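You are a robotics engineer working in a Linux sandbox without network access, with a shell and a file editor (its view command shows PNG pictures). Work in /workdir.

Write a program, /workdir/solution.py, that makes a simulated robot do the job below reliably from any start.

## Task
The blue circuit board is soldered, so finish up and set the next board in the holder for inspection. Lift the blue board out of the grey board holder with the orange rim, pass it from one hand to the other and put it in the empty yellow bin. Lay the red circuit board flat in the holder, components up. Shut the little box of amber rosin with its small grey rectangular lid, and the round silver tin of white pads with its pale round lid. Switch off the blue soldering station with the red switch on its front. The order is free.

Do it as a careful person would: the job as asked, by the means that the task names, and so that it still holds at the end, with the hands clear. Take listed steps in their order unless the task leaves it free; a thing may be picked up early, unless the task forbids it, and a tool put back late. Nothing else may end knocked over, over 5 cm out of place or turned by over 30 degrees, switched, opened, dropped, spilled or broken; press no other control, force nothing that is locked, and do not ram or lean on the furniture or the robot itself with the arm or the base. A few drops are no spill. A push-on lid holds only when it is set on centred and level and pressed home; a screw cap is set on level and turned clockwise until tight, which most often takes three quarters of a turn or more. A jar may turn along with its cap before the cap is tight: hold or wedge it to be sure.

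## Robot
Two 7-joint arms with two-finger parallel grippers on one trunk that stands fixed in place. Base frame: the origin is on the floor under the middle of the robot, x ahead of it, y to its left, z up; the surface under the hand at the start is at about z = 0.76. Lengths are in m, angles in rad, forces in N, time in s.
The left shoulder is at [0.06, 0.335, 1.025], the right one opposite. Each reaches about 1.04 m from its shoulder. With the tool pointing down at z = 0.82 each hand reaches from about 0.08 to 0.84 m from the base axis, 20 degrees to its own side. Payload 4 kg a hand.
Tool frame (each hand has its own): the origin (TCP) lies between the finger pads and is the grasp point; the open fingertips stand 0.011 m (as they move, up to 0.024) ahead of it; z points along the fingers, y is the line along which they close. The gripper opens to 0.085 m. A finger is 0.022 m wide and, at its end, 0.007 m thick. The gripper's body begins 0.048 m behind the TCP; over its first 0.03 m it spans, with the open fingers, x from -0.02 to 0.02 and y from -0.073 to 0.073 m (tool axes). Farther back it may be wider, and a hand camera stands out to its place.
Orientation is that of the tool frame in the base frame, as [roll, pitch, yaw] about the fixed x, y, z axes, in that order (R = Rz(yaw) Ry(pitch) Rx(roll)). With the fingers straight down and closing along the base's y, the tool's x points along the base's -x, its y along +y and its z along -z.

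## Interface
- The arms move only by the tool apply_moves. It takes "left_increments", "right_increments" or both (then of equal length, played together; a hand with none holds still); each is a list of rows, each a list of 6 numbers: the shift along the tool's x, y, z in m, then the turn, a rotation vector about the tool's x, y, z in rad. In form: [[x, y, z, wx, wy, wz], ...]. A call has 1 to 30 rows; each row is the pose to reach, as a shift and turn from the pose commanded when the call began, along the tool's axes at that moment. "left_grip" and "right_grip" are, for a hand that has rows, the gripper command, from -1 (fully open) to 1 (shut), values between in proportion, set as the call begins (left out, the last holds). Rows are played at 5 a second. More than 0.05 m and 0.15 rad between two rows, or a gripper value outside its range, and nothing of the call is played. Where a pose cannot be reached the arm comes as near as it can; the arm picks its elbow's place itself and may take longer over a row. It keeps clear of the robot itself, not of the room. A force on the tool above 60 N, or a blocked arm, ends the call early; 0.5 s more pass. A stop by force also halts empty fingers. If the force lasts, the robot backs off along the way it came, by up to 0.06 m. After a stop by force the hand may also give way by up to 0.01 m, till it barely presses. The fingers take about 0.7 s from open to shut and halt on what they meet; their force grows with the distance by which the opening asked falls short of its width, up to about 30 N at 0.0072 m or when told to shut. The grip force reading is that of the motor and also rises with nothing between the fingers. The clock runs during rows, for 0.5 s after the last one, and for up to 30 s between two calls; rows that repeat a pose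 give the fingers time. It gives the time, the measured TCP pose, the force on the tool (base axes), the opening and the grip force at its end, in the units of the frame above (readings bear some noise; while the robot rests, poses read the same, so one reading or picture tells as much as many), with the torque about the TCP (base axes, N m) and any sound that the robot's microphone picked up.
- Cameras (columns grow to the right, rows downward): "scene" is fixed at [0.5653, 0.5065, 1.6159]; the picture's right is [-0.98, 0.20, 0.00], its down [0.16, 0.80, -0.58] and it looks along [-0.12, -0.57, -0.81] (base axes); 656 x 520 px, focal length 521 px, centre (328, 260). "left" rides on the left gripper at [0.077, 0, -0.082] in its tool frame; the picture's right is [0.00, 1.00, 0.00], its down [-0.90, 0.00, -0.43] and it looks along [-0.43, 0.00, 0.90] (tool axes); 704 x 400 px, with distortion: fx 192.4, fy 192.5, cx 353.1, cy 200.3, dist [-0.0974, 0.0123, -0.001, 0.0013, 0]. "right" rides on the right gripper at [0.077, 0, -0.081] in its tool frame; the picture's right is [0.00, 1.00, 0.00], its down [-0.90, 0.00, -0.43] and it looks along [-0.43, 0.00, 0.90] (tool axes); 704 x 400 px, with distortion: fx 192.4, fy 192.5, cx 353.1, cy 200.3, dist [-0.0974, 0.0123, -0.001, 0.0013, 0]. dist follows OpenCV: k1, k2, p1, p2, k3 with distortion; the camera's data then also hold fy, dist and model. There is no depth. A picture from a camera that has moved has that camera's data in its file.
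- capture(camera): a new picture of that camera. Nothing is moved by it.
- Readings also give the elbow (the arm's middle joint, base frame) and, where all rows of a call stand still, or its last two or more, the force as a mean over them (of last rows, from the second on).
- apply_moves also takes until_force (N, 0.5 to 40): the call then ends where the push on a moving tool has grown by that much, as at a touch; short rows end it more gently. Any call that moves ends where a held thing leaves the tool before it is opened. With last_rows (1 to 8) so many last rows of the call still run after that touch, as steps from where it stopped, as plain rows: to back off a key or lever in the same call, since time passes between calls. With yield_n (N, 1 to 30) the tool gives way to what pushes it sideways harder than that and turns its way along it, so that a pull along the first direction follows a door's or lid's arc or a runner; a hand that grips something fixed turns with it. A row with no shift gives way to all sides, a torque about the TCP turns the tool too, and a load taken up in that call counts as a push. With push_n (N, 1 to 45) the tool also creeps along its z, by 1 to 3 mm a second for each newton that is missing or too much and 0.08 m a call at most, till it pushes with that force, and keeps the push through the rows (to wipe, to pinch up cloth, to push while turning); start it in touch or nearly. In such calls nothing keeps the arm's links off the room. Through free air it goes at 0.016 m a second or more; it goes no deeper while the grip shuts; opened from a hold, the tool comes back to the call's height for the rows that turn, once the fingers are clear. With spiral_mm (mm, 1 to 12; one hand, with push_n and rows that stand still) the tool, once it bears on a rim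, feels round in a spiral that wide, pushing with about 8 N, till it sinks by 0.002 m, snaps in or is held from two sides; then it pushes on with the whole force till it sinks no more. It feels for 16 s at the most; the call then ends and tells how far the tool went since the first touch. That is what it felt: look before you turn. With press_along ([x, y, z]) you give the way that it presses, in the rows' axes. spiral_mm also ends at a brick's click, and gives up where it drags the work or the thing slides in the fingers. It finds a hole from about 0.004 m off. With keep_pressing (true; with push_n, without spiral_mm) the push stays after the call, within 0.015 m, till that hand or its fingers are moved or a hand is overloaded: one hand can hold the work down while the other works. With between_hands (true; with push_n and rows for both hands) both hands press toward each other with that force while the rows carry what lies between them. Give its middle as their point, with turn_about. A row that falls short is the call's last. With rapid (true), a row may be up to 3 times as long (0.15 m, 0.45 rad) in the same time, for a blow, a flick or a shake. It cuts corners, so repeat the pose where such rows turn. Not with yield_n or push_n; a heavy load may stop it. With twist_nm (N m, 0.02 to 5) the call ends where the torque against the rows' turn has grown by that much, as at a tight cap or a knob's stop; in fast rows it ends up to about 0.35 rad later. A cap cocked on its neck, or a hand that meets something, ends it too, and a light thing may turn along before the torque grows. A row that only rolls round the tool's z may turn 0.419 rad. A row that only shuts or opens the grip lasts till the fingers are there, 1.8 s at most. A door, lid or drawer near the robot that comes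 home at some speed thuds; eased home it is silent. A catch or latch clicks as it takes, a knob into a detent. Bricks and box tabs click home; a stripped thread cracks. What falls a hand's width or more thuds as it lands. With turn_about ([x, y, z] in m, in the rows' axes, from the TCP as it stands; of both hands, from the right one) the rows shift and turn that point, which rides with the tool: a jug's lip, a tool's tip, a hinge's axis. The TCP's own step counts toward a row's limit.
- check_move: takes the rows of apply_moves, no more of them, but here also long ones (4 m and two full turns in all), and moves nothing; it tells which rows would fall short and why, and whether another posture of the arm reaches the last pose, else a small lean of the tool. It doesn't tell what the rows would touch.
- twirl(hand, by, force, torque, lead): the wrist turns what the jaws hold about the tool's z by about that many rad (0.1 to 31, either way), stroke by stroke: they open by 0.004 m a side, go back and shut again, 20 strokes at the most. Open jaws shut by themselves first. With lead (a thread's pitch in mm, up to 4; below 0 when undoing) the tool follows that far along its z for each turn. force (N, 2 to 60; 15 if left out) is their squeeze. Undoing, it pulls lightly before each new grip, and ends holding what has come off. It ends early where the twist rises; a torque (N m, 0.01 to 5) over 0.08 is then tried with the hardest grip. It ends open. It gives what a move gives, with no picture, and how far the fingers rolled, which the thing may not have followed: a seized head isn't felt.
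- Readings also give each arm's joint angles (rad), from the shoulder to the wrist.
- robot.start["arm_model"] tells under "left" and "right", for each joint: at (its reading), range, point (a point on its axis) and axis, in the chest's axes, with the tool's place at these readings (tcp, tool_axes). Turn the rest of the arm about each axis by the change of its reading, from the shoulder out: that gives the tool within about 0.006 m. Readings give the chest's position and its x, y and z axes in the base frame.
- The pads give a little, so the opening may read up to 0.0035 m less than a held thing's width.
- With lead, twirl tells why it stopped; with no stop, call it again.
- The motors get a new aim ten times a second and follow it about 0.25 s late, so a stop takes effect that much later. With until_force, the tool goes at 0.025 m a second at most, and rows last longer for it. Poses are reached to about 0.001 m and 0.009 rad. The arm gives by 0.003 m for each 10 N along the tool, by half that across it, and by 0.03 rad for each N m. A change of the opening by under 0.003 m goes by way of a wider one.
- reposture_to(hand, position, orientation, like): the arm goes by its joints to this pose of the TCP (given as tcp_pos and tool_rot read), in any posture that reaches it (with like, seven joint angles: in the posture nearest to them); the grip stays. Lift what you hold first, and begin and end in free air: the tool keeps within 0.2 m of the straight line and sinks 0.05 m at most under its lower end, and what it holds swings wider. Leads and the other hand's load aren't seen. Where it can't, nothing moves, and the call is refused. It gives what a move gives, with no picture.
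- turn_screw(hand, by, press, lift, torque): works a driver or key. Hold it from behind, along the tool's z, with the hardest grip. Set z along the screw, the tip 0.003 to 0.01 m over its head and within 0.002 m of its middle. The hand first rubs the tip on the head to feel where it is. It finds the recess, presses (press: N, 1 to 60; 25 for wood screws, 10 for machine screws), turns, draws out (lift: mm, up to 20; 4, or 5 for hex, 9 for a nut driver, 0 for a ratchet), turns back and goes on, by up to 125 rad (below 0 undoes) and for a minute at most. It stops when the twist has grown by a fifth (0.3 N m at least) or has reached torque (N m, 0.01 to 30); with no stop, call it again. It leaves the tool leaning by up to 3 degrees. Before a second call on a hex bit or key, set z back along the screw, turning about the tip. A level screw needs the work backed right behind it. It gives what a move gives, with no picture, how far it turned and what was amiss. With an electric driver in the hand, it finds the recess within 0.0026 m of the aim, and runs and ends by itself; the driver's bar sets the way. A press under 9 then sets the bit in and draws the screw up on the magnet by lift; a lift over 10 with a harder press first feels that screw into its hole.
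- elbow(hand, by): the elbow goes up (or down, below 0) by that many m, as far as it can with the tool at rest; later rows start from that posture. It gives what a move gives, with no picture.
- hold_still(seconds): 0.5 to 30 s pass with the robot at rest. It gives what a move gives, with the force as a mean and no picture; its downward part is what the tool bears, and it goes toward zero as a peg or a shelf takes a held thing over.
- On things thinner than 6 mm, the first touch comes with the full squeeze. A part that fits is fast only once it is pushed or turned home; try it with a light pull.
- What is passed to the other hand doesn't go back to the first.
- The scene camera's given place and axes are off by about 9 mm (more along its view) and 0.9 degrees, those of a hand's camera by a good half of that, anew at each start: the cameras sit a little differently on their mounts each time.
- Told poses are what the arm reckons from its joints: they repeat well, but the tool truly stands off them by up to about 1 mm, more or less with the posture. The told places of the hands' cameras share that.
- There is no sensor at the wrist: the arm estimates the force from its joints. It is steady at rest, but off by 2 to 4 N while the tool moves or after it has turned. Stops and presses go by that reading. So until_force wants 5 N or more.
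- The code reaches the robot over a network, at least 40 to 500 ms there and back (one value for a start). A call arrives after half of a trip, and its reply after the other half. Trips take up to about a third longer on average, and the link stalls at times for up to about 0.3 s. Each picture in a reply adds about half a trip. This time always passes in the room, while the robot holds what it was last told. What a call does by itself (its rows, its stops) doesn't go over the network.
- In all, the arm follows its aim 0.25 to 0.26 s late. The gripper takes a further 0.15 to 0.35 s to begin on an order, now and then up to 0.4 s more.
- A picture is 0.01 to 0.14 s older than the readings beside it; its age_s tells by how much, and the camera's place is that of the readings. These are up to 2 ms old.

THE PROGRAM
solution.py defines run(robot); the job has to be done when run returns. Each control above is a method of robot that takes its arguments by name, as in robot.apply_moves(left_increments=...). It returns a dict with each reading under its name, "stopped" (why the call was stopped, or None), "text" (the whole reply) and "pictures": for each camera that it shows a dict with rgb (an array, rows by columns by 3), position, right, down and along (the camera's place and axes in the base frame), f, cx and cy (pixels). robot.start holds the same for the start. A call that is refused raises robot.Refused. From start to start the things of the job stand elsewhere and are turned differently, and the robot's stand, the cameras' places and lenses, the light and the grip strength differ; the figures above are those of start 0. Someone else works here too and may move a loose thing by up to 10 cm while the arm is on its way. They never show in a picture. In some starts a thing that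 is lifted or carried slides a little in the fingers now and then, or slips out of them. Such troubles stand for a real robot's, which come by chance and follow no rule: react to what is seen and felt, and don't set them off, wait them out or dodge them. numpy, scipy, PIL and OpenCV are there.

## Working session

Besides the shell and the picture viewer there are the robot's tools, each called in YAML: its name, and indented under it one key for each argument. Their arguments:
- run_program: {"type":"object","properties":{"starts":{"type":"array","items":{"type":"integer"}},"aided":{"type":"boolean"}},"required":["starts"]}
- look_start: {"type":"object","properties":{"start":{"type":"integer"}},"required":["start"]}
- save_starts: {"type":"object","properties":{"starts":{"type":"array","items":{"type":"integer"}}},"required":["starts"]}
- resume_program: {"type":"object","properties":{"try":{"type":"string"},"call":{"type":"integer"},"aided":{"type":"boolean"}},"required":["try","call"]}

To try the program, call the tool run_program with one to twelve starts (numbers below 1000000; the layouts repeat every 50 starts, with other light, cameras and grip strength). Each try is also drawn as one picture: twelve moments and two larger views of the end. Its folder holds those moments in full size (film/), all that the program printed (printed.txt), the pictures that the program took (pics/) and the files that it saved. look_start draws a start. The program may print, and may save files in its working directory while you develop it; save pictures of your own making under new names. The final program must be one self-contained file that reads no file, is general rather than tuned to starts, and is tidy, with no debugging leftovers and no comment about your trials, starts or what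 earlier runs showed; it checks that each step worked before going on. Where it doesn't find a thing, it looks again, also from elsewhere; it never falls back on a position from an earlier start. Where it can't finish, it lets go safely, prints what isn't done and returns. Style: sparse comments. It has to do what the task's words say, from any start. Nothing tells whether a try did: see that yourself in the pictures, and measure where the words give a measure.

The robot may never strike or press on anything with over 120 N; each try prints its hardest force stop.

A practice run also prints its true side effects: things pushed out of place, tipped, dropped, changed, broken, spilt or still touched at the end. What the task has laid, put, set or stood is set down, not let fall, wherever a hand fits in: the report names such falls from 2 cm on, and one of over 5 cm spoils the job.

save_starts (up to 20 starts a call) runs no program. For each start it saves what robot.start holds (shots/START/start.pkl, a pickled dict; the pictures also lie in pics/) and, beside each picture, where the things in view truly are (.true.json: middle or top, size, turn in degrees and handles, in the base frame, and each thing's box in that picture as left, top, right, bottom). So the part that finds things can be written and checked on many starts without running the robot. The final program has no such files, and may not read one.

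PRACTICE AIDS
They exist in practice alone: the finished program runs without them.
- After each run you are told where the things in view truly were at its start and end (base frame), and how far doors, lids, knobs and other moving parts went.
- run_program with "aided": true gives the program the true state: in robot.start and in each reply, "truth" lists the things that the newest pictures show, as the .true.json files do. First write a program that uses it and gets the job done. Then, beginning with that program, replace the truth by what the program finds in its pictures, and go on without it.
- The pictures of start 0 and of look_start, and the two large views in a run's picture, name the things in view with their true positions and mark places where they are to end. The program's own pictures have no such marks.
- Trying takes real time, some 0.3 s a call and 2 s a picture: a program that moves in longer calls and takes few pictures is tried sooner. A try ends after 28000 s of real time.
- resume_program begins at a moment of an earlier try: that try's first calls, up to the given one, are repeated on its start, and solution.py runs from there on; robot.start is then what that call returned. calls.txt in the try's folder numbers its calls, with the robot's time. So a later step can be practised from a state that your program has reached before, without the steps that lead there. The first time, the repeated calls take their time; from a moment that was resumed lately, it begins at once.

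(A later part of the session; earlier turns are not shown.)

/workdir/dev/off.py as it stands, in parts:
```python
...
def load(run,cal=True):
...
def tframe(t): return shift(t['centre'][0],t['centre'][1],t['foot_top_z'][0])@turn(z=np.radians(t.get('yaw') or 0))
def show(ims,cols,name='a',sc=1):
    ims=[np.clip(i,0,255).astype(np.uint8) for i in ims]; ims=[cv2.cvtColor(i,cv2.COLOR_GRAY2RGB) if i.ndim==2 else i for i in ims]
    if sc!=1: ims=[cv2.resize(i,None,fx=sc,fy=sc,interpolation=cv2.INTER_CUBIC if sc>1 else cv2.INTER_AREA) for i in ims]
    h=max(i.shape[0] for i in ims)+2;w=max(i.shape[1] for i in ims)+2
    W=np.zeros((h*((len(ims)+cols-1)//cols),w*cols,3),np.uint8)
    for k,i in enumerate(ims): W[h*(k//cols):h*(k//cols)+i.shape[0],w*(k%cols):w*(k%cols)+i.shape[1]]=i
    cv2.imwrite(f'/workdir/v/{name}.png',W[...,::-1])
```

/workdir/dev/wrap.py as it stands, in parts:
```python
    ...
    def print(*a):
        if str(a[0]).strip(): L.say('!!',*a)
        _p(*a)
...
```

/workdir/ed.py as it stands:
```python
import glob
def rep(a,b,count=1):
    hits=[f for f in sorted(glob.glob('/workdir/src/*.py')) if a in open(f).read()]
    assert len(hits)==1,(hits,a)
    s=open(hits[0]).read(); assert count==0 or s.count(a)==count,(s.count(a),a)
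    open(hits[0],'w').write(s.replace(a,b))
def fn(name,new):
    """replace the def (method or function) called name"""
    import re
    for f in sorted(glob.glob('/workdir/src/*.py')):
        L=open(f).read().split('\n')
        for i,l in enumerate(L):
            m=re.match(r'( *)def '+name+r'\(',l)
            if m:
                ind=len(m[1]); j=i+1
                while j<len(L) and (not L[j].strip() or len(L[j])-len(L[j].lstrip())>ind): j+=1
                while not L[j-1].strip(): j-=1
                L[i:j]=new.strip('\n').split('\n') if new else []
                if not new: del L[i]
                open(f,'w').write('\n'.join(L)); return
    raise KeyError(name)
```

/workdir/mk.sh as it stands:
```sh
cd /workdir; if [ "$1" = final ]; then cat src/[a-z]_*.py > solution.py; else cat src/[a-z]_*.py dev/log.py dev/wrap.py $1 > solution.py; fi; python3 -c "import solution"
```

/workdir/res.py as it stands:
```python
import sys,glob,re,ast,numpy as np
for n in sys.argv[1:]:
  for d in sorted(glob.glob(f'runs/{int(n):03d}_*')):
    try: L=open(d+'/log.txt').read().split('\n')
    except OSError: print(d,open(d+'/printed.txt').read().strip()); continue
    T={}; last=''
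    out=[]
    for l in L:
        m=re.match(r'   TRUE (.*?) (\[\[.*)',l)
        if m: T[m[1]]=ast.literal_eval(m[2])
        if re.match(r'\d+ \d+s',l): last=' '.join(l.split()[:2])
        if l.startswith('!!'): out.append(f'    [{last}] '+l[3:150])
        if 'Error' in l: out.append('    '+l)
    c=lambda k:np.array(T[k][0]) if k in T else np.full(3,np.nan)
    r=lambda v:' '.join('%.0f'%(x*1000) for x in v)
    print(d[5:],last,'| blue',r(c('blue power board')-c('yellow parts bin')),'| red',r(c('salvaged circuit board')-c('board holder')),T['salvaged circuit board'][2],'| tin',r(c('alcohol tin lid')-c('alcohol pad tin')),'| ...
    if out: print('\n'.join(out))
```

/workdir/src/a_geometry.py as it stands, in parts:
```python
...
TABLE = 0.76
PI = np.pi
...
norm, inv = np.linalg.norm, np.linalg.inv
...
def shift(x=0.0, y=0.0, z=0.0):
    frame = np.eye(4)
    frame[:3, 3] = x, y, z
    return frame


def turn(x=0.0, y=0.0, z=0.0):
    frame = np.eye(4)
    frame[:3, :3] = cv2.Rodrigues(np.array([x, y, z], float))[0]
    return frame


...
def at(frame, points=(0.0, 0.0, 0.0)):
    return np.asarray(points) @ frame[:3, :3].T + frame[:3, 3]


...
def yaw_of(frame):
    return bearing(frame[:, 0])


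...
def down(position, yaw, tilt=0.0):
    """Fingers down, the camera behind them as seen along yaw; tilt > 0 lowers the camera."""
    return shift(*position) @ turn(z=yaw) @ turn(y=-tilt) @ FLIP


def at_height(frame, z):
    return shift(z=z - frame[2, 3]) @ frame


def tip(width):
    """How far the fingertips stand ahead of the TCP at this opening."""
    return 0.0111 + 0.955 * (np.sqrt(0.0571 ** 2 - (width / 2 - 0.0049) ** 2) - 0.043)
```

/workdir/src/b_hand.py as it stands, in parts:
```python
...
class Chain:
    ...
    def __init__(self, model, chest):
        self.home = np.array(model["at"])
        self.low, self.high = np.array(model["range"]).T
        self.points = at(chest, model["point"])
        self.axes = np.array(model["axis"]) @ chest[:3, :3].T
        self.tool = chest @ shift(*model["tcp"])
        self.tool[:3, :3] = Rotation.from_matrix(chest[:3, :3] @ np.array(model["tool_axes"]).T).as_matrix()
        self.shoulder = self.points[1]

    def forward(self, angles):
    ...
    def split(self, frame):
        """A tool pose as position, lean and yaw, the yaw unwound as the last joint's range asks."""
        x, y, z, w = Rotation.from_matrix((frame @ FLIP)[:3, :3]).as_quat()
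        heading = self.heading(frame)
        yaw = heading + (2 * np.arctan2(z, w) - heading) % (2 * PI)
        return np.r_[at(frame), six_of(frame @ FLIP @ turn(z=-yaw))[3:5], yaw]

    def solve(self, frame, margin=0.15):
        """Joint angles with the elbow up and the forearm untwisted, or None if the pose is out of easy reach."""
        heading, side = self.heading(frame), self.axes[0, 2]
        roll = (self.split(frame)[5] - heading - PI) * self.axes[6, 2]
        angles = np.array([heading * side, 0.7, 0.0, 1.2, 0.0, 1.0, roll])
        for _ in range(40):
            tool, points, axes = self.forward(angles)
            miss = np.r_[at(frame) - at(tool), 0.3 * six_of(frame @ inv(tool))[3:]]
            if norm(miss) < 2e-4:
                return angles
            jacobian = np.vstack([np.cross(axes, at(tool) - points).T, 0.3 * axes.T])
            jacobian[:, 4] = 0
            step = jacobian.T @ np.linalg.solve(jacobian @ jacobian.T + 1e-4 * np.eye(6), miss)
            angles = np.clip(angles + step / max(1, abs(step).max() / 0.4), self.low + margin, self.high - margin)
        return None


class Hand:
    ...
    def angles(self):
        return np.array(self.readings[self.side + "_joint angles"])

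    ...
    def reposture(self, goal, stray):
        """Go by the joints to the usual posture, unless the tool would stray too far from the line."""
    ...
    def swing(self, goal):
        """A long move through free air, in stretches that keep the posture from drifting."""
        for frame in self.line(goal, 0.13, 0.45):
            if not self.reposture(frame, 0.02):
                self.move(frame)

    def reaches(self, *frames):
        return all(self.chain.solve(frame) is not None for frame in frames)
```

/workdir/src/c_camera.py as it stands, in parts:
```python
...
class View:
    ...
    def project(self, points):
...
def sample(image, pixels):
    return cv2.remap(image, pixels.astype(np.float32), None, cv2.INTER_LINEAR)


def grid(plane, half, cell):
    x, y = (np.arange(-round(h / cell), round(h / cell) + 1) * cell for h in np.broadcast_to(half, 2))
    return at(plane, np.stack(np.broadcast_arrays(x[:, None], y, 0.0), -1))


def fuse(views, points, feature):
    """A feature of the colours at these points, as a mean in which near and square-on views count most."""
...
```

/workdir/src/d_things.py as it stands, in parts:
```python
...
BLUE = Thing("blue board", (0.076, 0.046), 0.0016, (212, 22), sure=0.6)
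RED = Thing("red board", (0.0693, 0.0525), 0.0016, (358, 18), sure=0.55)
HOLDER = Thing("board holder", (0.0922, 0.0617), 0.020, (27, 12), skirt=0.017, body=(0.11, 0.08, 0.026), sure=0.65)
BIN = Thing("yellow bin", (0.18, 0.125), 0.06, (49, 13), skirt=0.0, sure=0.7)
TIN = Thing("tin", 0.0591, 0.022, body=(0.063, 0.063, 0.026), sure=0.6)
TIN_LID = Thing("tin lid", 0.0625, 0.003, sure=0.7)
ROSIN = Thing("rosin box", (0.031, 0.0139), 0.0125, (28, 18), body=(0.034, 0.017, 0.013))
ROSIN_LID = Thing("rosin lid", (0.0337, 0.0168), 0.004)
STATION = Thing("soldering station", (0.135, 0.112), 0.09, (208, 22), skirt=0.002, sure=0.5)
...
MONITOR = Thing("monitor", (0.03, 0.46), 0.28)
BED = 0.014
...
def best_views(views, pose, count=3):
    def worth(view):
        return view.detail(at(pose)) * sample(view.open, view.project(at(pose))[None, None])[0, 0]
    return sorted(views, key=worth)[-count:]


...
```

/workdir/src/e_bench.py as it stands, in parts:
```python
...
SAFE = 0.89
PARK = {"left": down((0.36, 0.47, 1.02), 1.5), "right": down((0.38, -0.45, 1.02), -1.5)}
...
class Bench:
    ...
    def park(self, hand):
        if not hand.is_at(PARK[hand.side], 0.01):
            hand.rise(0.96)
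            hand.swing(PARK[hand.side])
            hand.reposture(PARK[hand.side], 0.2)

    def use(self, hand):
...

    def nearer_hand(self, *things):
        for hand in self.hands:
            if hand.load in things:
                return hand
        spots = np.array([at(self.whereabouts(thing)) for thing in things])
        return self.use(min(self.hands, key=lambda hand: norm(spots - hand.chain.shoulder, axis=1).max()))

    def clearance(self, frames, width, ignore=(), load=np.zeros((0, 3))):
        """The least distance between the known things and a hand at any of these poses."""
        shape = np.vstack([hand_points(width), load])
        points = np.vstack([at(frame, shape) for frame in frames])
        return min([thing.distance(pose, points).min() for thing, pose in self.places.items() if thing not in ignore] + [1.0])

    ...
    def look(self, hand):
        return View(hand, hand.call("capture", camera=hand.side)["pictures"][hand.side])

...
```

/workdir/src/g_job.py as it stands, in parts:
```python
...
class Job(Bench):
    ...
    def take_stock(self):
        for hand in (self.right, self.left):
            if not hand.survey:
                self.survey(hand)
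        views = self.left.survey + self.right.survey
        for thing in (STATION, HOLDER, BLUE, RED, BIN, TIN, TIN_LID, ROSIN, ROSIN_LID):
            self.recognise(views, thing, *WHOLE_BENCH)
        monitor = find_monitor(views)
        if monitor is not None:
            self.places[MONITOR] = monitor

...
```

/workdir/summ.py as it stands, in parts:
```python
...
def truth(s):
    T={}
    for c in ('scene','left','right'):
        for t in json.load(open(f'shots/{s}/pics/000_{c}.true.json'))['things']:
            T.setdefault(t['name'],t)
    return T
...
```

```bash
cd /workdir && sed -e 's/ F .* w [0-9.]*//' -e 's/reposture<swing/S/' runs/013_start33/log.txt | cut -c1-150
```

```text
[2.358, -0.705, 1.539, 1.59, 0.705, 1.578, 2.316] [0.668, 0.246, -0.066, 1.312, 0.014, 1.583, 2.409]
1 2s r S<park 374.5 -153.8 1100.3 | 3.14 -0.00 2.76 q 0.5 0.1 0.0 1.6 -0.0 1.5 2.3
2 3s r S<park 375.6 -252.6 1073.9 | 3.14 0.00 2.39 q 0.4 0.0 0.1 1.7 -0.0 1.4 2.2
3 6s r S<park 378.0 -351.3 1046.4 | 3.14 -0.00 2.02 q -0.1 0.0 0.0 1.8 -0.0 1.3 2.1
4 7s r S<park 379.7 -450.5 1019.4 | -3.14 -0.01 1.64 q -0.3 0.1 0.0 1.8 -0.0 1.2 2.0
5 8s r reposture<park 379.8 -450.0 1019.8 | -3.14 -0.00 1.64 q -0.3 0.1 0.0 1.8 -0.0 1.2 2.0
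6 10s l move<swing 443.0 303.4 1007.6 | 3.14 0.00 -2.89 q 2.2 -0.7 1.6 1.8 0.7 1.4 2.1
7 11s l move<swing 419.5 330.5 970.1 | 3.14 0.00 -2.64 q 2.1 -0.6 1.6 1.9 0.7 1.3 1.9
8 12s l _run_module_as_main 419.6 330.2 970.1 | 3.14 0.00 -2.64 q 2.1 -0.6 1.6 1.9 0.7 1.3 1.9
  aim [0.42, 0.33, 0.97]
9 14s l move<swing 420.0 215.3 944.8 | 3.14 0.00 -2.74 q 2.5 -0.7 1.7 1.9 0.7 1.2 1.7
10 16s l move<swing 420.1 100.3 920.1 | -3.14 0.00 -2.84 q 2.9 -0.7 1.9 1.8 0.8 1.2 1.6
11 17s l _run_module_as_main 420.0 100.2 919.9 | -3.14 0.00 -2.84 q 2.9 -0.7 1.9 1.8 0.8 1.2 1.6
  aim [0.42, 0.1, 0.92]
12 18s l move<swing 500.5 110.5 909.3 | 3.14 -0.00 -2.59 q 2.9 -0.8 2.0 1.6 0.8 1.3 1.5
13 20s l move<swing 579.8 120.4 899.5 | 3.14 -0.00 -2.34 q 3.0 -0.9 2.1 1.3 0.8 1.3 1.5
14 21s l _run_module_as_main 579.7 120.6 899.8 | 3.14 -0.00 -2.34 q 3.0 -0.9 2.1 1.3 0.8 1.3 1.5
  aim [0.58, 0.12, 0.9]
15 23s l move<swing 499.5 85.3 895.2 | -3.14 0.00 -1.99 q 3.1 -0.8 2.2 1.6 0.7 1.2 1.0
16 25s l move<swing 420.9 50.2 890.4 | -3.14 0.00 -1.64 q 3.1 -0.8 1.9 1.7 0.9 1.2 0.2
17 26s l _run_module_as_main 421.0 50.2 890.4 | -3.14 0.00 -1.64 q 3.1 -0.8 1.9 1.7 0.9 1.2 0.3
  aim [0.42, 0.05, 0.89]
18 27s l move<swing 485.1 115.3 894.9 | -3.14 -0.00 -1.24 q 2.9 -0.8 2.0 1.7 0.8 1.2 0.1
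19 29s l move<swing 550.4 180.3 899.7 | 3.14 -0.00 -0.84 q 2.8 -0.8 2.1 1.5 0.8 1.2 -0.0
20 30s l _run_module_as_main 550.2 180.1 899.8 | 3.14 -0.00 -0.84 q 2.8 -0.8 2.1 1.5 0.8 1.2 -0.0
  aim [0.55, 0.18, 0.9]
21 32s l move<swing 566.5 160.4 899.6 | -2.98 -0.26 -0.58 q 2.9 -0.7 2.2 1.8 0.9 0.9 -0.5
22 34s l move<swing 583.2 140.0 899.8 | -2.96 -0.57 -0.33 q 3.1 -0.6 2.4 2.0 1.5 0.6 -1.4
23 36s l move<swing 600.2 119.8 900.0 | 3.14 -0.90 0.01 q 3.1 -0.8 2.2 2.1 2.1 1.1 -2.3
24 37s l _run_module_as_main 600.1 119.8 899.7 | 3.14 -0.90 0.00 q 3.1 -0.8 2.2 2.1 2.1 1.1 -2.3
  aim [0.6, 0.12, 0.9]
25 39s l move<swing 550.4 110.1 895.1 | 3.14 -0.65 0.00 q 2.9 -0.9 1.9 2.1 1.7 1.1 -2.0
26 40s l move<swing 500.2 99.6 890.3 | 3.14 -0.40 -0.00 q 2.9 -0.9 1.8 2.0 1.4 1.2 -1.7
27 41s l _run_module_as_main 500.3 99.7 890.1 | -3.14 -0.40 -0.00 q 2.9 -0.9 1.8 2.0 1.4 1.2 -1.7
  aim [0.5, 0.1, 0.89]
28 43s l move<swing 473.3 133.2 906.8 | 3.04 -0.24 0.40 q 2.8 -0.8 1.7 2.0 1.2 1.2 -1.9
29 45s l move<swing 447.1 167.0 923.6 | 3.05 -0.09 0.78 q 2.7 -0.8 1.7 1.9 1.0 1.2 -2.1
30 47s l move<swing 419.9 200.7 940.3 | 3.14 0.00 1.16 q 2.5 -0.7 1.7 1.9 0.8 1.2 -2.3
31 48s l _run_module_as_main 420.0 200.5 940.2 | 3.14 0.00 1.16 q 2.5 -0.7 1.7 1.9 0.8 1.2 -2.3
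  aim [0.42, 0.2, 0.94]
32 49s l move<swing 419.7 163.1 930.1 | 3.04 0.10 0.76 q 2.5 -0.8 1.6 1.9 0.8 1.2 -2.0
33 51s l move<swing 419.7 126.1 920.2 | 2.89 0.10 0.37 q 2.6 -1.0 1.5 2.0 0.9 1.1 -1.7
34 53s l move<swing 419.8 88.8 910.3 | 2.73 -0.01 -0.01 q 2.6 -1.1 1.4 2.0 1.1 1.1 -1.4
35 55s l move<swing 419.6 50.9 900.0 | 2.64 -0.20 -0.35 q 2.6 -1.3 1.4 2.0 1.2 1.0 -1.1
36 57s l move<swing 420.3 14.2 889.7 | 2.62 -0.46 -0.66 q 2.6 -1.4 1.4 2.1 1.3 1.0 -0.8
37 59s l move<swing 420.3 -22.3 879.6 | 2.76 -0.73 -1.03 q 2.7 -1.5 1.4 2.1 1.5 0.9 -0.5
38 60s l move<swing 420.3 -60.4 870.3 | 3.14 -0.95 -1.57 q 2.7 -1.7 1.4 2.1 1.7 0.8 -0.1
---
39 62s l move<swing 403.5 -11.3 873.9 | 2.79 -0.71 -1.04 q 2.7 -1.5 1.4 2.1 1.5 0.9 -0.5
40 64s l move<swing 385.1 37.9 878.0 | 2.69 -0.41 -0.69 q 2.6 -1.3 1.4 2.2 1.4 1.0 -0.9
41 66s l move<swing 367.1 86.2 881.5 | 2.74 -0.15 -0.36 q 2.6 -1.2 1.4 2.2 1.2 1.1 -1.3
42 68s l move<swing 350.0 135.3 885.3 | 2.89 -0.00 0.00 q 2.5 -1.0 1.4 2.2 1.1 1.1 -1.6
43 70s l move<swing 332.6 184.7 889.0 | 3.07 0.03 0.39 q 2.5 -0.9 1.5 2.2 0.9 1.1 -1.9
44 71s l move<swing 315.3 233.0 892.7 | -3.07 -0.07 0.79 q 2.5 -0.7 1.6 2.3 0.8 1.1 -2.2
45 73s l move<swing 297.8 281.4 896.2 | -3.03 -0.25 1.16 q 2.5 -0.5 1.7 2.3 0.8 1.2 -2.5
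46 75s l move<swing 280.2 330.2 900.4 | 3.14 -0.45 1.58 q 2.7 -0.4 1.9 2.4 0.8 1.2 -2.9
---
47 77s l move<swing 280.1 330.1 900.3 | -2.95 -0.34 1.12 q 2.5 -0.5 1.7 2.4 0.8 1.2 -2.5
48 79s l move<swing 280.4 330.3 900.3 | -2.85 -0.15 0.71 q 2.4 -0.6 1.6 2.3 0.8 1.3 -2.1
49 81s l move<swing 280.0 330.4 899.7 | -2.87 0.04 0.31 q 2.3 -0.8 1.4 2.3 0.8 1.4 -1.7
50 82s l move<swing 280.2 330.2 900.0 | -2.98 0.18 -0.10 q 2.3 -1.0 1.3 2.3 0.8 1.6 -1.3
51 84s l move<swing 279.9 330.4 900.1 | -3.14 0.23 -0.53 q 2.3 -1.1 1.2 2.3 0.8 1.7 -1.0
52 86s l move<swing 279.7 330.6 900.0 | 2.98 0.17 -0.97 q 2.3 -1.3 1.1 2.2 0.8 1.8 -0.6
53 88s l move<swing 279.8 330.1 900.1 | 2.87 0.04 -1.38 q 2.3 -1.3 1.1 2.2 0.8 1.8 -0.1
54 90s l move<swing 280.4 330.5 900.0 | 2.85 -0.15 -1.77 q 2.2 -1.4 1.1 2.2 0.8 1.8 0.4
55 92s l move<swing 279.7 330.1 900.1 | 2.94 -0.33 -2.18 q 2.2 -1.4 1.1 2.2 0.8 1.8 0.8
56 93s l move<swing 279.7 330.3 899.9 | -3.14 -0.45 -2.64 q 2.1 -1.5 1.1 2.1 0.8 1.8 1.3
---
57 95s l move<swing 280.2 330.2 899.9 | 3.13 -0.40 -2.28 q 2.0 -1.4 1.1 2.2 0.8 1.6 1.1
58 97s l move<swing 280.2 330.0 900.7 | -3.14 -0.39 -1.93 q 1.9 -1.3 1.1 2.3 0.8 1.5 0.8
59 98s l move<swing 280.1 330.5 900.5 | 3.14 -0.45 -1.57 q 1.7 -1.3 1.1 2.4 0.8 1.3 0.6
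---
60 100s l move<swing 276.9 290.3 897.5 | 3.02 -0.32 -1.19 q 1.8 -1.1 1.2 2.4 0.8 1.1 0.1
61 102s l move<swing 274.9 249.6 894.9 | 3.00 -0.17 -0.85 q 2.0 -0.8 1.3 2.5 0.8 0.9 -0.3
62 103s l move<swing 272.7 209.8 892.9 | 3.04 -0.06 -0.49 q 2.2 -0.5 1.5 2.4 0.6 0.8 -0.7
63 105s l move<swing 270.5 169.7 890.5 | -3.14 -0.00 -0.14 q 2.7 -0.4 1.8 2.3 0.5 0.8 -1.1
---
64 106s l rise<park 269.5 170.1 960.2 | 3.14 -0.01 -0.14 q 2.3 -0.3 1.4 2.2 0.3 1.0 -0.9
65 108s l move<swing<park 292.6 245.5 975.0 | 3.14 -0.00 -0.52 q 2.1 -0.6 1.2 2.2 0.5 1.2 -0.6
66 110s l move<swing<park 314.9 320.1 989.6 | -3.14 0.00 -0.89 q 1.9 -0.8 1.1 2.1 0.7 1.5 -0.2
67 111s l move<swing<park 337.3 395.8 1004.8 | -3.14 0.00 -1.26 q 1.9 -1.0 1.0 2.0 0.8 1.7 0.3
68 113s l move<swing<park 359.1 470.0 1019.3 | -3.14 0.00 -1.64 q 1.9 -1.2 0.9 1.9 0.9 2.0 0.8
69 120s l reposture<park 359.5 470.1 1019.8 | 3.14 0.00 -1.65 q -0.4 0.1 0.0 1.9 0.0 1.2 2.1
```

```bash
cd /workdir && cat > dev/t6.py <<'E'
exec(open('/workdir/dev/off.py').read())
for s in sorted(int(x) for x in os.listdir('shots')):
    S=pickle.load(open(f'shots/{s}/start.pkl','rb'))
    for c in('left','right'):
        h=Hand(None,c,S); a=h.chain.solve(PARK[c])
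        st=norm(at(h.chain.forward((a + h.angles) / 2)[0] - (PARK[c] + h.pose) / 2))
        if abs(h.angles[2])>1.2 or abs(h.angles[4])>.6: print(s,c,h.angles.round(1),at(h.pose).round(2),round(st,2))
E
python3 dev/t6.py
```

```text
2 left [ 0.8  0.4  1.3  1.5 -0.4  1.6 -2.7] [0.47 0.33 1.09] 0.03
7 left [ 2.2 -0.8  1.4  1.6  0.8  1.7  2.4] [0.46 0.34 1.05] 0.14
8 left [-0.9  0.6 -1.7  1.5  0.6  1.7  2.5] [0.43 0.33 1.1 ] 0.05
9 left [ 2.3 -0.8  1.4  1.6  0.8  1.7  2.2] [0.46 0.29 1.07] 0.13
11 left [ 2.3 -0.7  1.5  1.5  0.7  1.7  2.4] [0.46 0.28 1.09] 0.12
12 left [ 2.4 -0.8  1.4  1.5  0.8  1.7  2.2] [0.46 0.28 1.07] 0.14
18 left [ 2.4 -0.7  1.5  1.6  0.7  1.6  2.3] [0.47 0.28 1.05] 0.13
19 left [-0.7  0.5 -1.3  1.4  0.5  1.5  2.5] [0.47 0.28 1.08] 0.03
20 left [ 2.2 -0.5  1.3  1.6  0.5  1.7  2.3] [0.39 0.25 1.13] 0.07
24 left [-0.7  0.4 -1.6  1.5  0.4  1.7  2.4] [0.4  0.23 1.13] 0.04
27 left [-0.7  0.5 -1.3  1.5  0.5  1.5  2.5] [0.46 0.29 1.07] 0.03
28 right [-0.6  0.4 -1.3  1.6  0.3  1.5  2.4] [ 0.41 -0.21  1.09] 0.03
29 left [-0.7  0.5 -1.3  1.5  0.5  1.5  2.5] [0.47 0.28 1.07] 0.03
32 left [-0.8  0.5 -1.5  1.4  0.5  1.6  2.5] [0.45 0.3  1.1 ] 0.04
33 left [ 2.4 -0.7  1.5  1.6  0.7  1.6  2.3] [0.47 0.28 1.05] 0.13
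34 left [-0.7  0.4 -1.2  1.4  0.4  1.6  2.6] [0.46 0.29 1.12] 0.03
35 left [ 2.2 -0.5  1.7  1.7  0.5  1.4  2.6] [0.44 0.32 1.05] 0.08
```

```bash
cd /workdir && python3 - <<'E'
from ed import *
rep("""            hand.swing(PARK[hand.side])
            hand.reposture(PARK[hand.side], 0.2)""","""            hand.swing(PARK[hand.side])
        if abs(hand.angles[[2, 4]]).max() > 0.5:
            hand.reposture(PARK[hand.side], 0.2)""")
rep("""        for hand in (self.right, self.left):
            if not hand.survey:
""","""        for hand in (self.right, self.left):
            self.park(hand)
            if not hand.survey:
""")
E
cat >> dev/off.py <<'E'
import json
NAMES={BLUE:'blue power board',RED:'salvaged circuit board',HOLDER:'board holder',BIN:'yellow parts bin',TIN:'alcohol pad tin',TIN_LID:'alcohol tin lid',ROSIN:'rosin box',ROSIN_LID:'rosin box lid'}
def bench(s):
    sys.path.insert(0,'/workdir'); from summ import truth
    class R: start=pickle.load(open(f'/workdir/shots/{s}/start.pkl','rb'))
    J=Job(R); T=truth(s); o=shift(*np.array(T['board holder bed']['top'][:2])-[0.58,0.07]); J.o=o
    for t in(RED,BIN,TIN,ROSIN): J.places[t]=at_height(tframe(T[NAMES[t]]),TABLE)
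    J.places[BIN]=J.places[BIN]@turn(z=PI/2)
    J.places[HOLDER]=o@shift(.58,.07,TABLE)@turn(z=-PI/2); J.places[BLUE]=J.places[HOLDER]@shift(z=BED)
    J.places[TIN_LID]=o@shift(.32,.07,TABLE); J.places[ROSIN_LID]=o@shift(.59,-.28,TABLE)@turn(z=PI/2)
    J.places[STATION]=o@shift(.812,.121,TABLE); J.places[MONITOR]=o@shift(.804,-.169,.81)@turn(z=-.08)@shift(.013,-.23)
    return J
E
cat > dev/t6.py <<'E'
exec(open('/workdir/dev/off.py').read())
for s in range(40):
    J=bench(s); h=J.left; P=J.places[TIN_LID]
    F=[P@down((0, 0, tip(0.063)), yaw) for yaw in np.arange(16) * PI / 8]
    r=[(J.clearance([f,at_height(f,SAFE)],.072,(TIN_LID,HOLDER))*1000 if h.reaches(f) else -99) for f in F]
    if max(r)<10: print(s,np.round(r).astype(int),round(norm(at(P)-at(J.places[TIN])),4))
E
python3 dev/t6.py
```

```text
19 [-99 -99 -99 -99 -99 -99 -99 -99 -99 -99 -99 -99 -99 -99 -99 -99] 0.0761
35 [-99 -99 -99 -99 -99 -99 -99 -99 -99 -99 -99 -99 -99 -99 -99 -99] 0.146
```

```bash
cd /workdir && cat > dev/t6.py <<'E'
exec(open('/workdir/dev/off.py').read())
J=bench(19); h=J.left; print(h.chain.low,h.chain.high)
print(h.chain.solve(J.places[TIN_LID]@down((0,0,.018),3),0))
import time; t=time.time()
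for i in range(20): h.chain.solve(down((.5,.1,.9),3))
print((time.time()-t)/20); t=time.time()
for i in range(20): h.chain.solve(down((1.5,.1,.9),3))
print((time.time()-t)/20)
print(h.chain.points.round(3), at(h.chain.tool))
E
python3 dev/t6.py
```

```text
[-3.05433 -2.19911 -3.05433  0.03491 -3.05433 -2.04204 -3.05433] [3.05433 2.19911 3.05433 2.53073 3.05433 2.04204 3.05433]
[ 6.45976521e-01  4.94540345e-01 -3.30859073e-05  2.44105866e+00
  0.00000000e+00  2.05944369e-01 -5.04739701e-01]
0.0017573833465576172
0.01572524309158325
[[0.06  0.33  0.896]
 [0.057 0.334 1.025]
 [0.134 0.402 1.209]
 [0.211 0.459 1.396]
 [0.38  0.337 1.393]
 [0.468 0.277 1.39 ]
 [0.468 0.277 1.222]] [0.46805548 0.2774064  1.0805    ]
```

```bash
cd /workdir && python3 - <<'E'
from ed import *
rep("""        self.low, self.high = np.array(model["range"]).T
""","""        self.low = np.array(model["range"])[:, 0] + 0.15
        self.high = np.array(model["range"])[:, 1] - (0.15, 0.15, 0.15, 0.05, 0.15, 0.15, 0.15)
""")
rep("def solve(self, frame, margin=0.15):","def solve(self, frame):")
rep("self.low + margin, self.high - margin)","self.low, self.high)")
rep("norm(spots - hand.chain.shoulder, axis=1).max()","abs(norm(spots - hand.chain.shoulder, axis=1) - 0.53).max()")
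for f in ('e_bench','g_job'):
    s=open(f'src/{f}.py').read().replace('nearer_hand','hand_for'); open(f'src/{f}.py','w').write(s)
E
sh mk.sh
```

```text
(no output)
```

run_program:
  starts: [33,1,19]
  aided: true

```text
start 33: the program ran to its end; ended at 538 s after 309 calls; force stops 0; side effects: none; picture: runs/014_start33/film.png
truly, at the start (base frame, m): blue power board middle [0.63, 0.17, 0.779], turned -90.0 degrees; yellow parts bin middle [0.382, 0.279, 0.79], turned -93.0 degrees; salvaged circuit board middle [0.393, 0.021, 0.765], turned 172.0 degrees; board holder bed top [0.63, 0.17, 0.774], turned -90.0 degrees; rosin box middle [0.68, -0.232, 0.766], turned 62.0 degrees; alcohol pad tin middle [0.413, 0.105, 0.771], turned 83.0 degrees; soldering station switch middle [0.793, 0.184, 0.803], turned to 12.0 degrees (shut -12.0, open 12.0); alcohol tin lid middle [0.37, 0.17, 0.761], turned -90.0 degrees; rechargeable cell middle [0.628, 0.381, 0.767], turned -113.0 degrees; dust brush middle [0.574, 0.108, 0.765], turned 90.0 degrees; board holder middle [0.63, 0.17, 0.77], turned -90.0 degrees; iron cord middle [0.67, 0.295, 0.771]; rechargeable cell middle [0.616, 0.414, 0.767], turned -82.0 degrees; battery lock slider middle [0.359, -0.131, 0.791], slid to 0.0 (shut 0.0, open 0.003); laptop fan wheel middle [0.399, -0.154, 0.785], turned to 0.0 degrees (shut 0.0, open 360.0); soldering iron middle [0.756, 0.34, 0.803], turned -90.0 degrees
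truly, at the end (base frame, m): blue power board middle [0.382, 0.277, 0.769], turned -92.0 degrees; yellow parts bin middle [0.382, 0.279, 0.79], turned -93.0 degrees; salvaged circuit board middle [0.63, 0.17, 0.779], turned 90.0 degrees; board holder bed top [0.63, 0.17, 0.774], turned -90.0 degrees; rosin box middle [0.682, -0.233, 0.766], turned 62.0 degrees; alcohol pad tin middle [0.413, 0.105, 0.771], turned 83.0 degrees; soldering station switch middle [0.793, 0.184, 0.801], turned to -12.0 degrees (shut -12.0, open 12.0); solder reel middle [0.5, 0.563, 0.793], turned -90.0 degrees; memory module middle [0.404, -0.291, 0.786], turned -96.0 degrees; memory module middle [0.394, -0.29, 0.782], turned -96.0 degrees; laptop middle [0.433, -0.284, 0.78], turned -96.0 degrees; laptop lid middle [0.434, -0.284, 0.764], turned to -0.0 degrees (shut 0.0, open 130.0); mouse main button middle [0.592, -0.399, 0.779], slid to -0.0 (shut 0.0, open 0.001); computer mouse middle [0.599, -0.428, 0.774], turned -102.0 degrees; mouse wheel middle [0.604, -0.403, 0.776], turned to 0.0 degrees (shut 0.0, open 360.0); first network plug middle [0.517, -0.62, 0.765], turned -90.0 degrees
truly, parts that move: soldering station switch turns from -12 (shut) to 12 (open) degrees: 12 at the start, -12 to 12 on the way, -12 at the end; battery lock slider slides from 0 (shut) to 3 (open) mm: 0 at the start, 0 to 0 on the way, 0 at the end; laptop fan wheel turns from 0 (shut) to 360 (open) degrees: 0 at the start, 0 to 0 on the way, 0 at the end; laptop lid turns from 0 (shut) to 130 (open) degrees: -0 at the start, -0 to -0 on the way, -0 at the end; mouse main button slides from 0 (shut) to 1 (open) mm: -0 at the start, -0 to -0 on the way, -0 at the end; pad enter key slides from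 0 (shut) to 3 (open) mm: -0 at the start, -0 to -0 on the way, -0 at the end; pad plus key slides from 0 (shut) to 3 (open) mm: -0 at the start, -0 to -0 on the way, -0 at the end; pad minus key slides from 0 (shut) to 3 (open) mm: -0 at the start, -0 to -0 on the way, -0 at the end

start 1: the program ran to its end; ended at 481 s after 312 calls; force stops 0; side effects: none; picture: runs/014_start1/film.png
truly, at the start (base frame, m): blue power board middle [0.58, 0.07, 0.779], turned -90.0 degrees; yellow parts bin middle [0.338, 0.214, 0.79], turned 64.0 degrees; salvaged circuit board middle [0.415, -0.046, 0.765], turned -75.0 degrees; board holder bed top [0.58, 0.07, 0.774], turned -90.0 degrees; rosin box middle [0.546, -0.115, 0.766], turned -34.0 degrees; alcohol pad tin middle [0.302, -0.083, 0.771], turned 78.0 degrees; soldering station switch middle [0.743, 0.084, 0.803], turned to 12.0 degrees (shut -12.0, open 12.0); drive caddy middle [0.466, -0.294, 0.785], turned -96.0 degrees; card reader middle [0.526, -0.19, 0.764], turned 77.0 degrees; laptop fan wheel middle [0.349, -0.254, 0.785], turned to 0.0 degrees (shut 0.0, open 360.0); rosin box lid middle [0.59, -0.28, 0.762], turned -90.0 degrees; battery lock slider middle [0.309, -0.231, 0.791], slid to 0.0 (shut 0.0, open 0.003); memory module middle [0.354, -0.391, 0.786], turned -96.0 degrees; laptop middle [0.383, -0.384, 0.78], turned -96.0 degrees; ashtray collar middle [0.72, -0.361, 0.847], turned -102.0 degrees; laptop lid middle [0.384, -0.384, 0.764], turned to -0.0 degrees (shut 0.0, open 130.0)
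truly, at the end (base frame, m): blue power board middle [0.338, 0.213, 0.769], turned -115.0 degrees; yellow parts bin middle [0.338, 0.214, 0.79], turned 64.0 degrees; salvaged circuit board middle [0.58, 0.069, 0.779], turned -90.0 degrees; board holder bed top [0.58, 0.07, 0.774], turned -90.0 degrees; rosin box middle [0.548, -0.113, 0.766], turned -34.0 degrees; alcohol pad tin middle [0.302, -0.083, 0.771], turned 78.0 degrees; soldering station switch middle [0.743, 0.084, 0.801], turned to -12.0 degrees (shut -12.0, open 12.0); memory module middle [0.354, -0.391, 0.786], turned -96.0 degrees; laptop middle [0.383, -0.384, 0.78], turned -96.0 degrees; memory module middle [0.344, -0.39, 0.782], turned -96.0 degrees; laptop lid middle [0.384, -0.384, 0.764], turned to -0.0 degrees (shut 0.0, open 130.0); drive caddy middle [0.466, -0.294, 0.785], turned -96.0 degrees; mouse main button middle [0.542, -0.499, 0.779], slid to -0.0 (shut 0.0, open 0.001); laptop fan wheel middle [0.349, -0.254, 0.785], turned to 0.0 degrees (shut 0.0, open 360.0); mouse menu button middle [0.567, -0.504, 0.779], slid to -0.0 (shut 0.0, open 0.001); computer mouse middle [0.549, -0.528, 0.774], turned -102.0 degrees
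truly, parts that move: soldering station switch turns from -12 (shut) to 12 (open) degrees: 12 at the start, -12 to 12 on the way, -12 at the end; laptop fan wheel turns from 0 (shut) to 360 (open) degrees: 0 at the start, 0 to 0 on the way, 0 at the end; battery lock slider slides from 0 (shut) to 3 (open) mm: 0 at the start, 0 to 0 on the way, 0 at the end; laptop lid turns from 0 (shut) to 130 (open) degrees: -0 at the start, -0 to -0 on the way, -0 at the end; mouse main button slides from 0 (shut) to 1 (open) mm: -0 at the start, -0 to -0 on the way, -0 at the end; mouse menu button slides from 0 (shut) to 1 (open) mm: -0 at the start, -0 to -0 on the way, -0 at the end; pad plus key slides from 0 (shut) to 3 (open) mm: -0 at the start, -0 to -0 on the way, -0 at the end; pad minus key slides from 0 (shut) to 3 (open) mm: -0 at the start, -0 to -0 on the way, -0 at the end

start 19: the program ran to its end; ended at 557 s after 340 calls; force stops 0; side effects: none; picture: runs/014_start19/film.png
truly, at the start (base frame, m): blue power board middle [0.53, 0.17, 0.779], turned -90.0 degrees; yellow parts bin middle [0.324, 0.311, 0.79], turned -46.0 degrees; salvaged circuit board middle [0.411, 0.009, 0.765], turned 82.0 degrees; board holder bed top [0.53, 0.17, 0.774], turned -90.0 degrees; rosin box middle [0.563, -0.313, 0.766], turned 164.0 degrees; alcohol pad tin middle [0.267, 0.094, 0.771], turned -98.0 degrees; soldering station switch middle [0.693, 0.184, 0.803], turned to 12.0 degrees (shut -12.0, open 12.0); soldering iron middle [0.656, 0.34, 0.803], turned -90.0 degrees; iron cord middle [0.57, 0.295, 0.771]; rechargeable cell middle [0.528, 0.381, 0.767], turned -113.0 degrees; board holder middle [0.53, 0.17, 0.77], turned -90.0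 degrees; rechargeable cell middle [0.516, 0.414, 0.767], turned -82.0 degrees; drive caddy middle [0.416, -0.194, 0.785], turned -96.0 degrees; paste spreader middle [0.61, 0.23, 0.764], turned -82.0 degrees; dust brush middle [0.474, 0.108, 0.765], turned 90.0 degrees; iron heat dial middle [0.683, 0.224, 0.8], turned to -120.0 degrees (shut -120.0, open 120.0)
truly, at the end (base frame, m): blue power board middle [0.327, 0.309, 0.769], turned -46.0 degrees; yellow parts bin middle [0.324, 0.311, 0.79], turned -46.0 degrees; salvaged circuit board middle [0.53, 0.171, 0.779], turned 90.0 degrees; board holder bed top [0.53, 0.17, 0.774], turned -90.0 degrees; rosin box middle [0.565, -0.314, 0.766], turned 165.0 degrees; alcohol pad tin middle [0.268, 0.094, 0.771], turned -98.0 degrees; soldering station switch middle [0.693, 0.184, 0.801], turned to -12.0 degrees (shut -12.0, open 12.0); solder reel middle [0.4, 0.563, 0.793], turned -90.0 degrees; mouse main button middle [0.492, -0.399, 0.779], slid to -0.0 (shut 0.0, open 0.001); computer mouse middle [0.499, -0.428, 0.774], turned -102.0 degrees; mouse wheel middle [0.504, -0.403, 0.776], turned to 0.0 degrees (shut 0.0, open 360.0); blue memory bundle middle [0.506, -0.539, 0.785], turned -114.0 degrees; mouse menu button middle [0.517, -0.404, 0.779], slid to -0.0 (shut 0.0, open 0.001); laptop middle [0.333, -0.284, 0.78], turned -96.0 degrees; memory module middle [0.304, -0.291, 0.786], turned -96.0 degrees; green memory bundle middle [0.52, -0.515, 0.77], turned -126.0 degrees
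truly, parts that move: soldering station switch turns from -12 (shut) to 12 (open) degrees: 12 at the start, -12 to 12 on the way, -12 at the end; iron heat dial turns from -120 (shut) to 120 (open) degrees: -120 at the start, -120 to -120 on the way, -120 at the end; laptop fan wheel turns from 0 (shut) to 360 (open) degrees: 0 at the start, 0 to 0 on the way, 0 at the end; laptop lid turns from 0 (shut) to 130 (open) degrees: -0 at the start, -0 to -0 on the way, -0 at the end; mouse main button slides from 0 (shut) to 1 (open) mm: -0 at the start, -0 to -0 on the way, -0 at the end; mouse wheel turns from 0 (shut) to 360 (open) degrees: 0 at the start, 0 to 0 on the way, 0 at the end; mouse menu button slides from 0 (shut) to 1 (open) mm: -0 at the start, -0 to -0 on the way, -0 at the end; battery lock slider slides from 0 (shut) to 3 (open) mm: 0 at the start, 0 to 0 on the way, 0 at the end
```

```bash
cd /workdir; python3 res.py 14
```

```text
014_start1 312 481s | blue 0 -1 -21 | red 0 -1 9 0 | tin 0 0 14 | rosin 0 0 9 | sw -12.0
014_start19 340 557s | blue 3 -2 -21 | red 0 1 9 0 | tin 0 0 14 | rosin 0 0 9 | sw -12.0
    [238 403s] lay the red board in the holder: the left hand did not arrive (stopped in row 1 (left hand): the held thing left the tool; the commanded pose is no
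014_start33 309 538s | blue 0 -2 -21 | red 0 0 9 0 | tin 0 0 14 | rosin 0 0 9 | sw -12.0
```

```bash
cd /workdir && cat > dev/t6.py <<'E'
exec(open('/workdir/dev/off.py').read())
ims=[]
for s in (5,9,12,21,30,38,17,24,26,27,31,36):
    J=bench(s); S=pickle.load(open(f'shots/{s}/start.pkl','rb')); p=S['pictures']['scene']
    def pr(P):
        d=np.array(P)-p['position']; return np.array([d@p['right'],d@p['down']])/(d@p['along'])*p['f']+(p['cx'],p['cy'])
    x,y=pr(at(J.o,(.8,-.25,.78))).astype(int); k=2.5
    im=cv2.resize(np.asarray(p['rgb'])[y-55:y+55,x-65:x+65],None,fx=k,fy=k,interpolation=cv2.INTER_CUBIC)
    im=(255*(im/255.)**.6).astype(np.uint8)
    c=(pr(at(J.places[ROSIN]))-(x-65,y-55))*k; cv2.circle(im,tuple(c.astype(int).tolist()),26,(0,255,0),1); cv2.putText(im,str(s),(5,20),0,.7,(0,255,255),2)
    ims.append(im)
    b=at(J.places[ROSIN]); print(s,b.round(3),round(np.degrees(yaw_of(J.places[ROSIN]))),'dist R',norm((b-J.right.chain.shoulder)[:2]).round(3),'in monitor',(at(inv(J.places[MONITOR]),b)+(.013,-.23,0)).round(3))
show(ims,4,'a')
E
python3 dev/t6.py
```

```text
5 [ 0.922 -0.188  0.76 ] -145 dist R 0.874 in monitor [ 0.073 -0.063 -0.05 ]
9 [ 0.847 -0.298  0.76 ] -97 dist R 0.79 in monitor [ 0.107 -0.171 -0.05 ]
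12 [ 0.814 -0.181  0.76 ] 102 dist R 0.771 in monitor [ 0.065 -0.057 -0.05 ]
21 [ 0.84  -0.307  0.76 ] -26 dist R 0.78 in monitor [ 0.101 -0.181 -0.05 ]
30 [ 0.95  -0.241  0.76 ] 59 dist R 0.895 in monitor [ 0.105 -0.114 -0.05 ]
38 [ 0.873 -0.096  0.76 ] -77 dist R 0.846 in monitor [ 0.071 -0.021 -0.05 ]
17 [ 0.805 -0.155  0.76 ] -99 dist R 0.767 in monitor [ 0.004 -0.036 -0.05 ]
24 [ 0.767 -0.121  0.76 ] -165 dist R 0.738 in monitor [ 0.013 -0.001 -0.05 ]
26 [ 0.814 -0.239  0.76 ] -34 dist R 0.76 in monitor [ 0.016 -0.069 -0.05 ]
27 [ 0.795 -0.069  0.76 ] -177 dist R 0.781 in monitor [-0.009 -0.001 -0.05 ]
31 [ 0.777 -0.205  0.76 ] 55 dist R 0.73 in monitor [-0.024 -0.038 -0.05 ]
36 [ 0.781 -0.121  0.76 ] -2 dist R 0.752 in monitor [-0.023 -0.004 -0.05 ]
```

View /workdir/v/a.png

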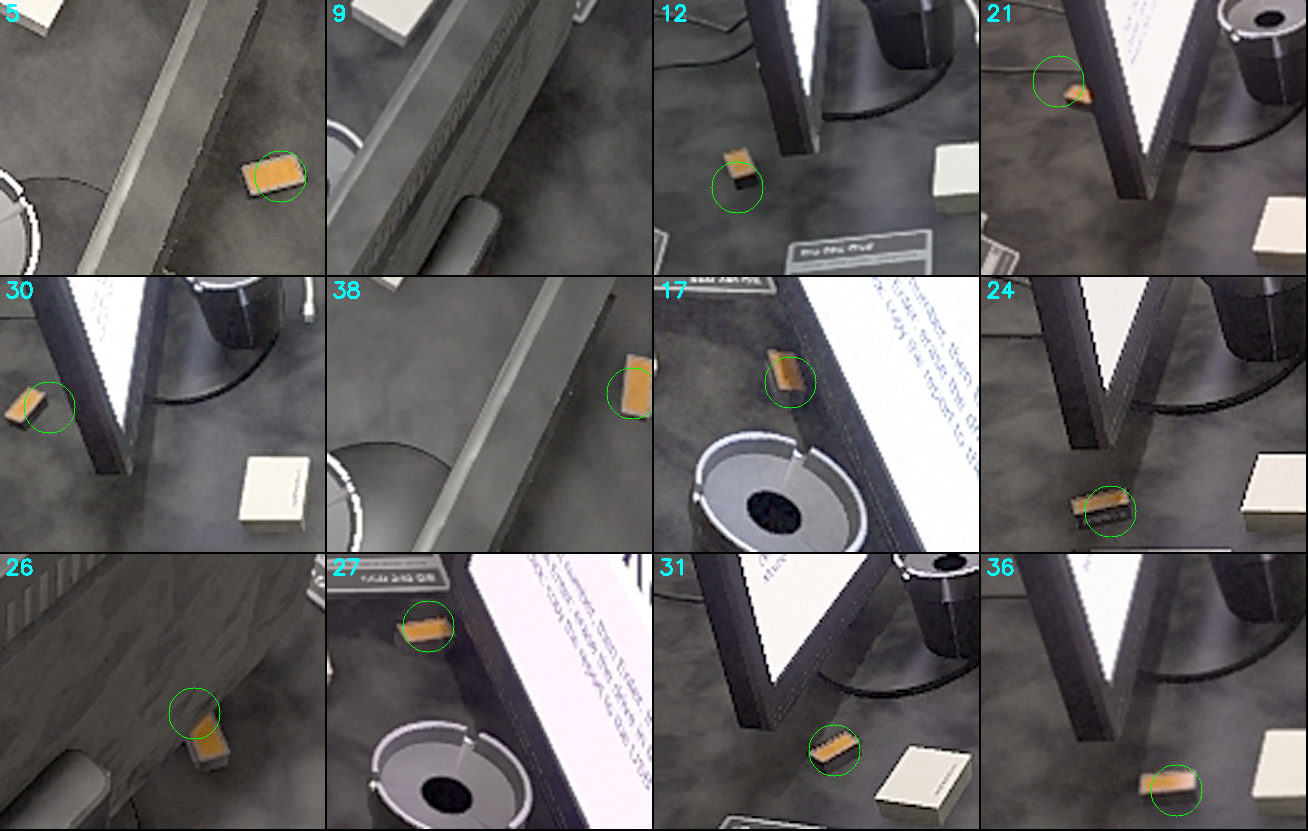

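```bash
cd /workdir && cat > dev/t6.py <<'E'
exec(open('/workdir/dev/off.py').read())
sys.path.insert(0,'.'); from summ import truth
seen=set()
for s in range(40):
    for n,t in truth(s).items():
        if n not in seen and any(k in n for k in('monitor','brush','ashtray','carton','driver','rosin')): seen.add(n); print(s,t)
V=load('runs/014_start1'); T=V[-1].s['truth']
def top(views,plane,half,cell):
    G=grid(plane,half,cell); return np.nan_to_num(np.stack([fuse(views,G,lambda r:r[...,k]) for k in range(3)],-1))[::-1,::-1]
g=lambda im:255*(np.clip(im,0,255)/255)**.6
a=top(V[:16],shift(.67,-.15,.763),(.22,.32),.0008)
P=tframe(T['dust brush'])
b=[sample(v.rgb,v.project(grid(P@shift(z=.006),(.085,.025),.00031))) for v in best_views(V[:16],P,3)]
show([g(np.hstack([a[:549]]+[x[:549] for x in b]))],1,'a')
E
python3 dev/t6.py
```

```text
0 {'name': 'rosin box', 'centre': [0.562, -0.375, 0.766], 'size': [0.034, 0.017, 0.013], 'yaw': 11.0, 'tilt': 0, 'foot_top_z': [0.76, 0.773], 'box': [244, 168, 260, 181]}
0 {'name': 'dust brush', 'centre': [0.524, 0.008, 0.765], 'size': [0.137, 0.022, 0.01], 'yaw': 90.0, 'tilt': 0, 'foot_top_z': [0.76, 0.77], 'box': [287, 282, 307, 346]}
0 {'name': 'rosin box lid', 'centre': [0.59, -0.28, 0.762], 'size': [0.034, 0.017, 0.004], 'yaw': -90.0, 'tilt': 0, 'foot_top_z': [0.76, 0.764], 'box': [240, 201, 249, 214]}
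1 {'name': 'ashtray collar', 'centre': [0.72, -0.361, 0.847], 'size': [0.083, 0.083, 0.013], 'yaw': -102.0, 'tilt': 0, 'foot_top_z': [0.84, 0.854], 'box': [50, 188, 106, 229]}
4 {'name': 'screw carton lid', 'centre': [0.699, -0.17, 0.777], 'size': [0.062, 0.048, 0.002], 'yaw': -98.0, 'tilt': 0, 'foot_top_z': [0.776, 0.778], 'box': [224, 228, 248, 245]}
12 {'name': 'monitor panel', 'centre': [0.746, -0.343, 0.95], 'handles': [[0.746, -0.343, 1.09]], 'moves': 'turns', 'axis': [0.08, 1.0, 0.0], 'pivot': [0.766, -0.345, 0.93], 'now': -0.0, 'shut_open': [0.0, 15.0], 'box': [86, 23, 145, 253]}
16 {'name': 'small screw carton', 'centre': [0.649, -0.12, 0.768], 'size': [0.06, 0.046, 0.016], 'yaw': -98.0, 'tilt': 0, 'foot_top_z': [0.76, 0.776], 'box': [123, 222, 153, 252]}
```

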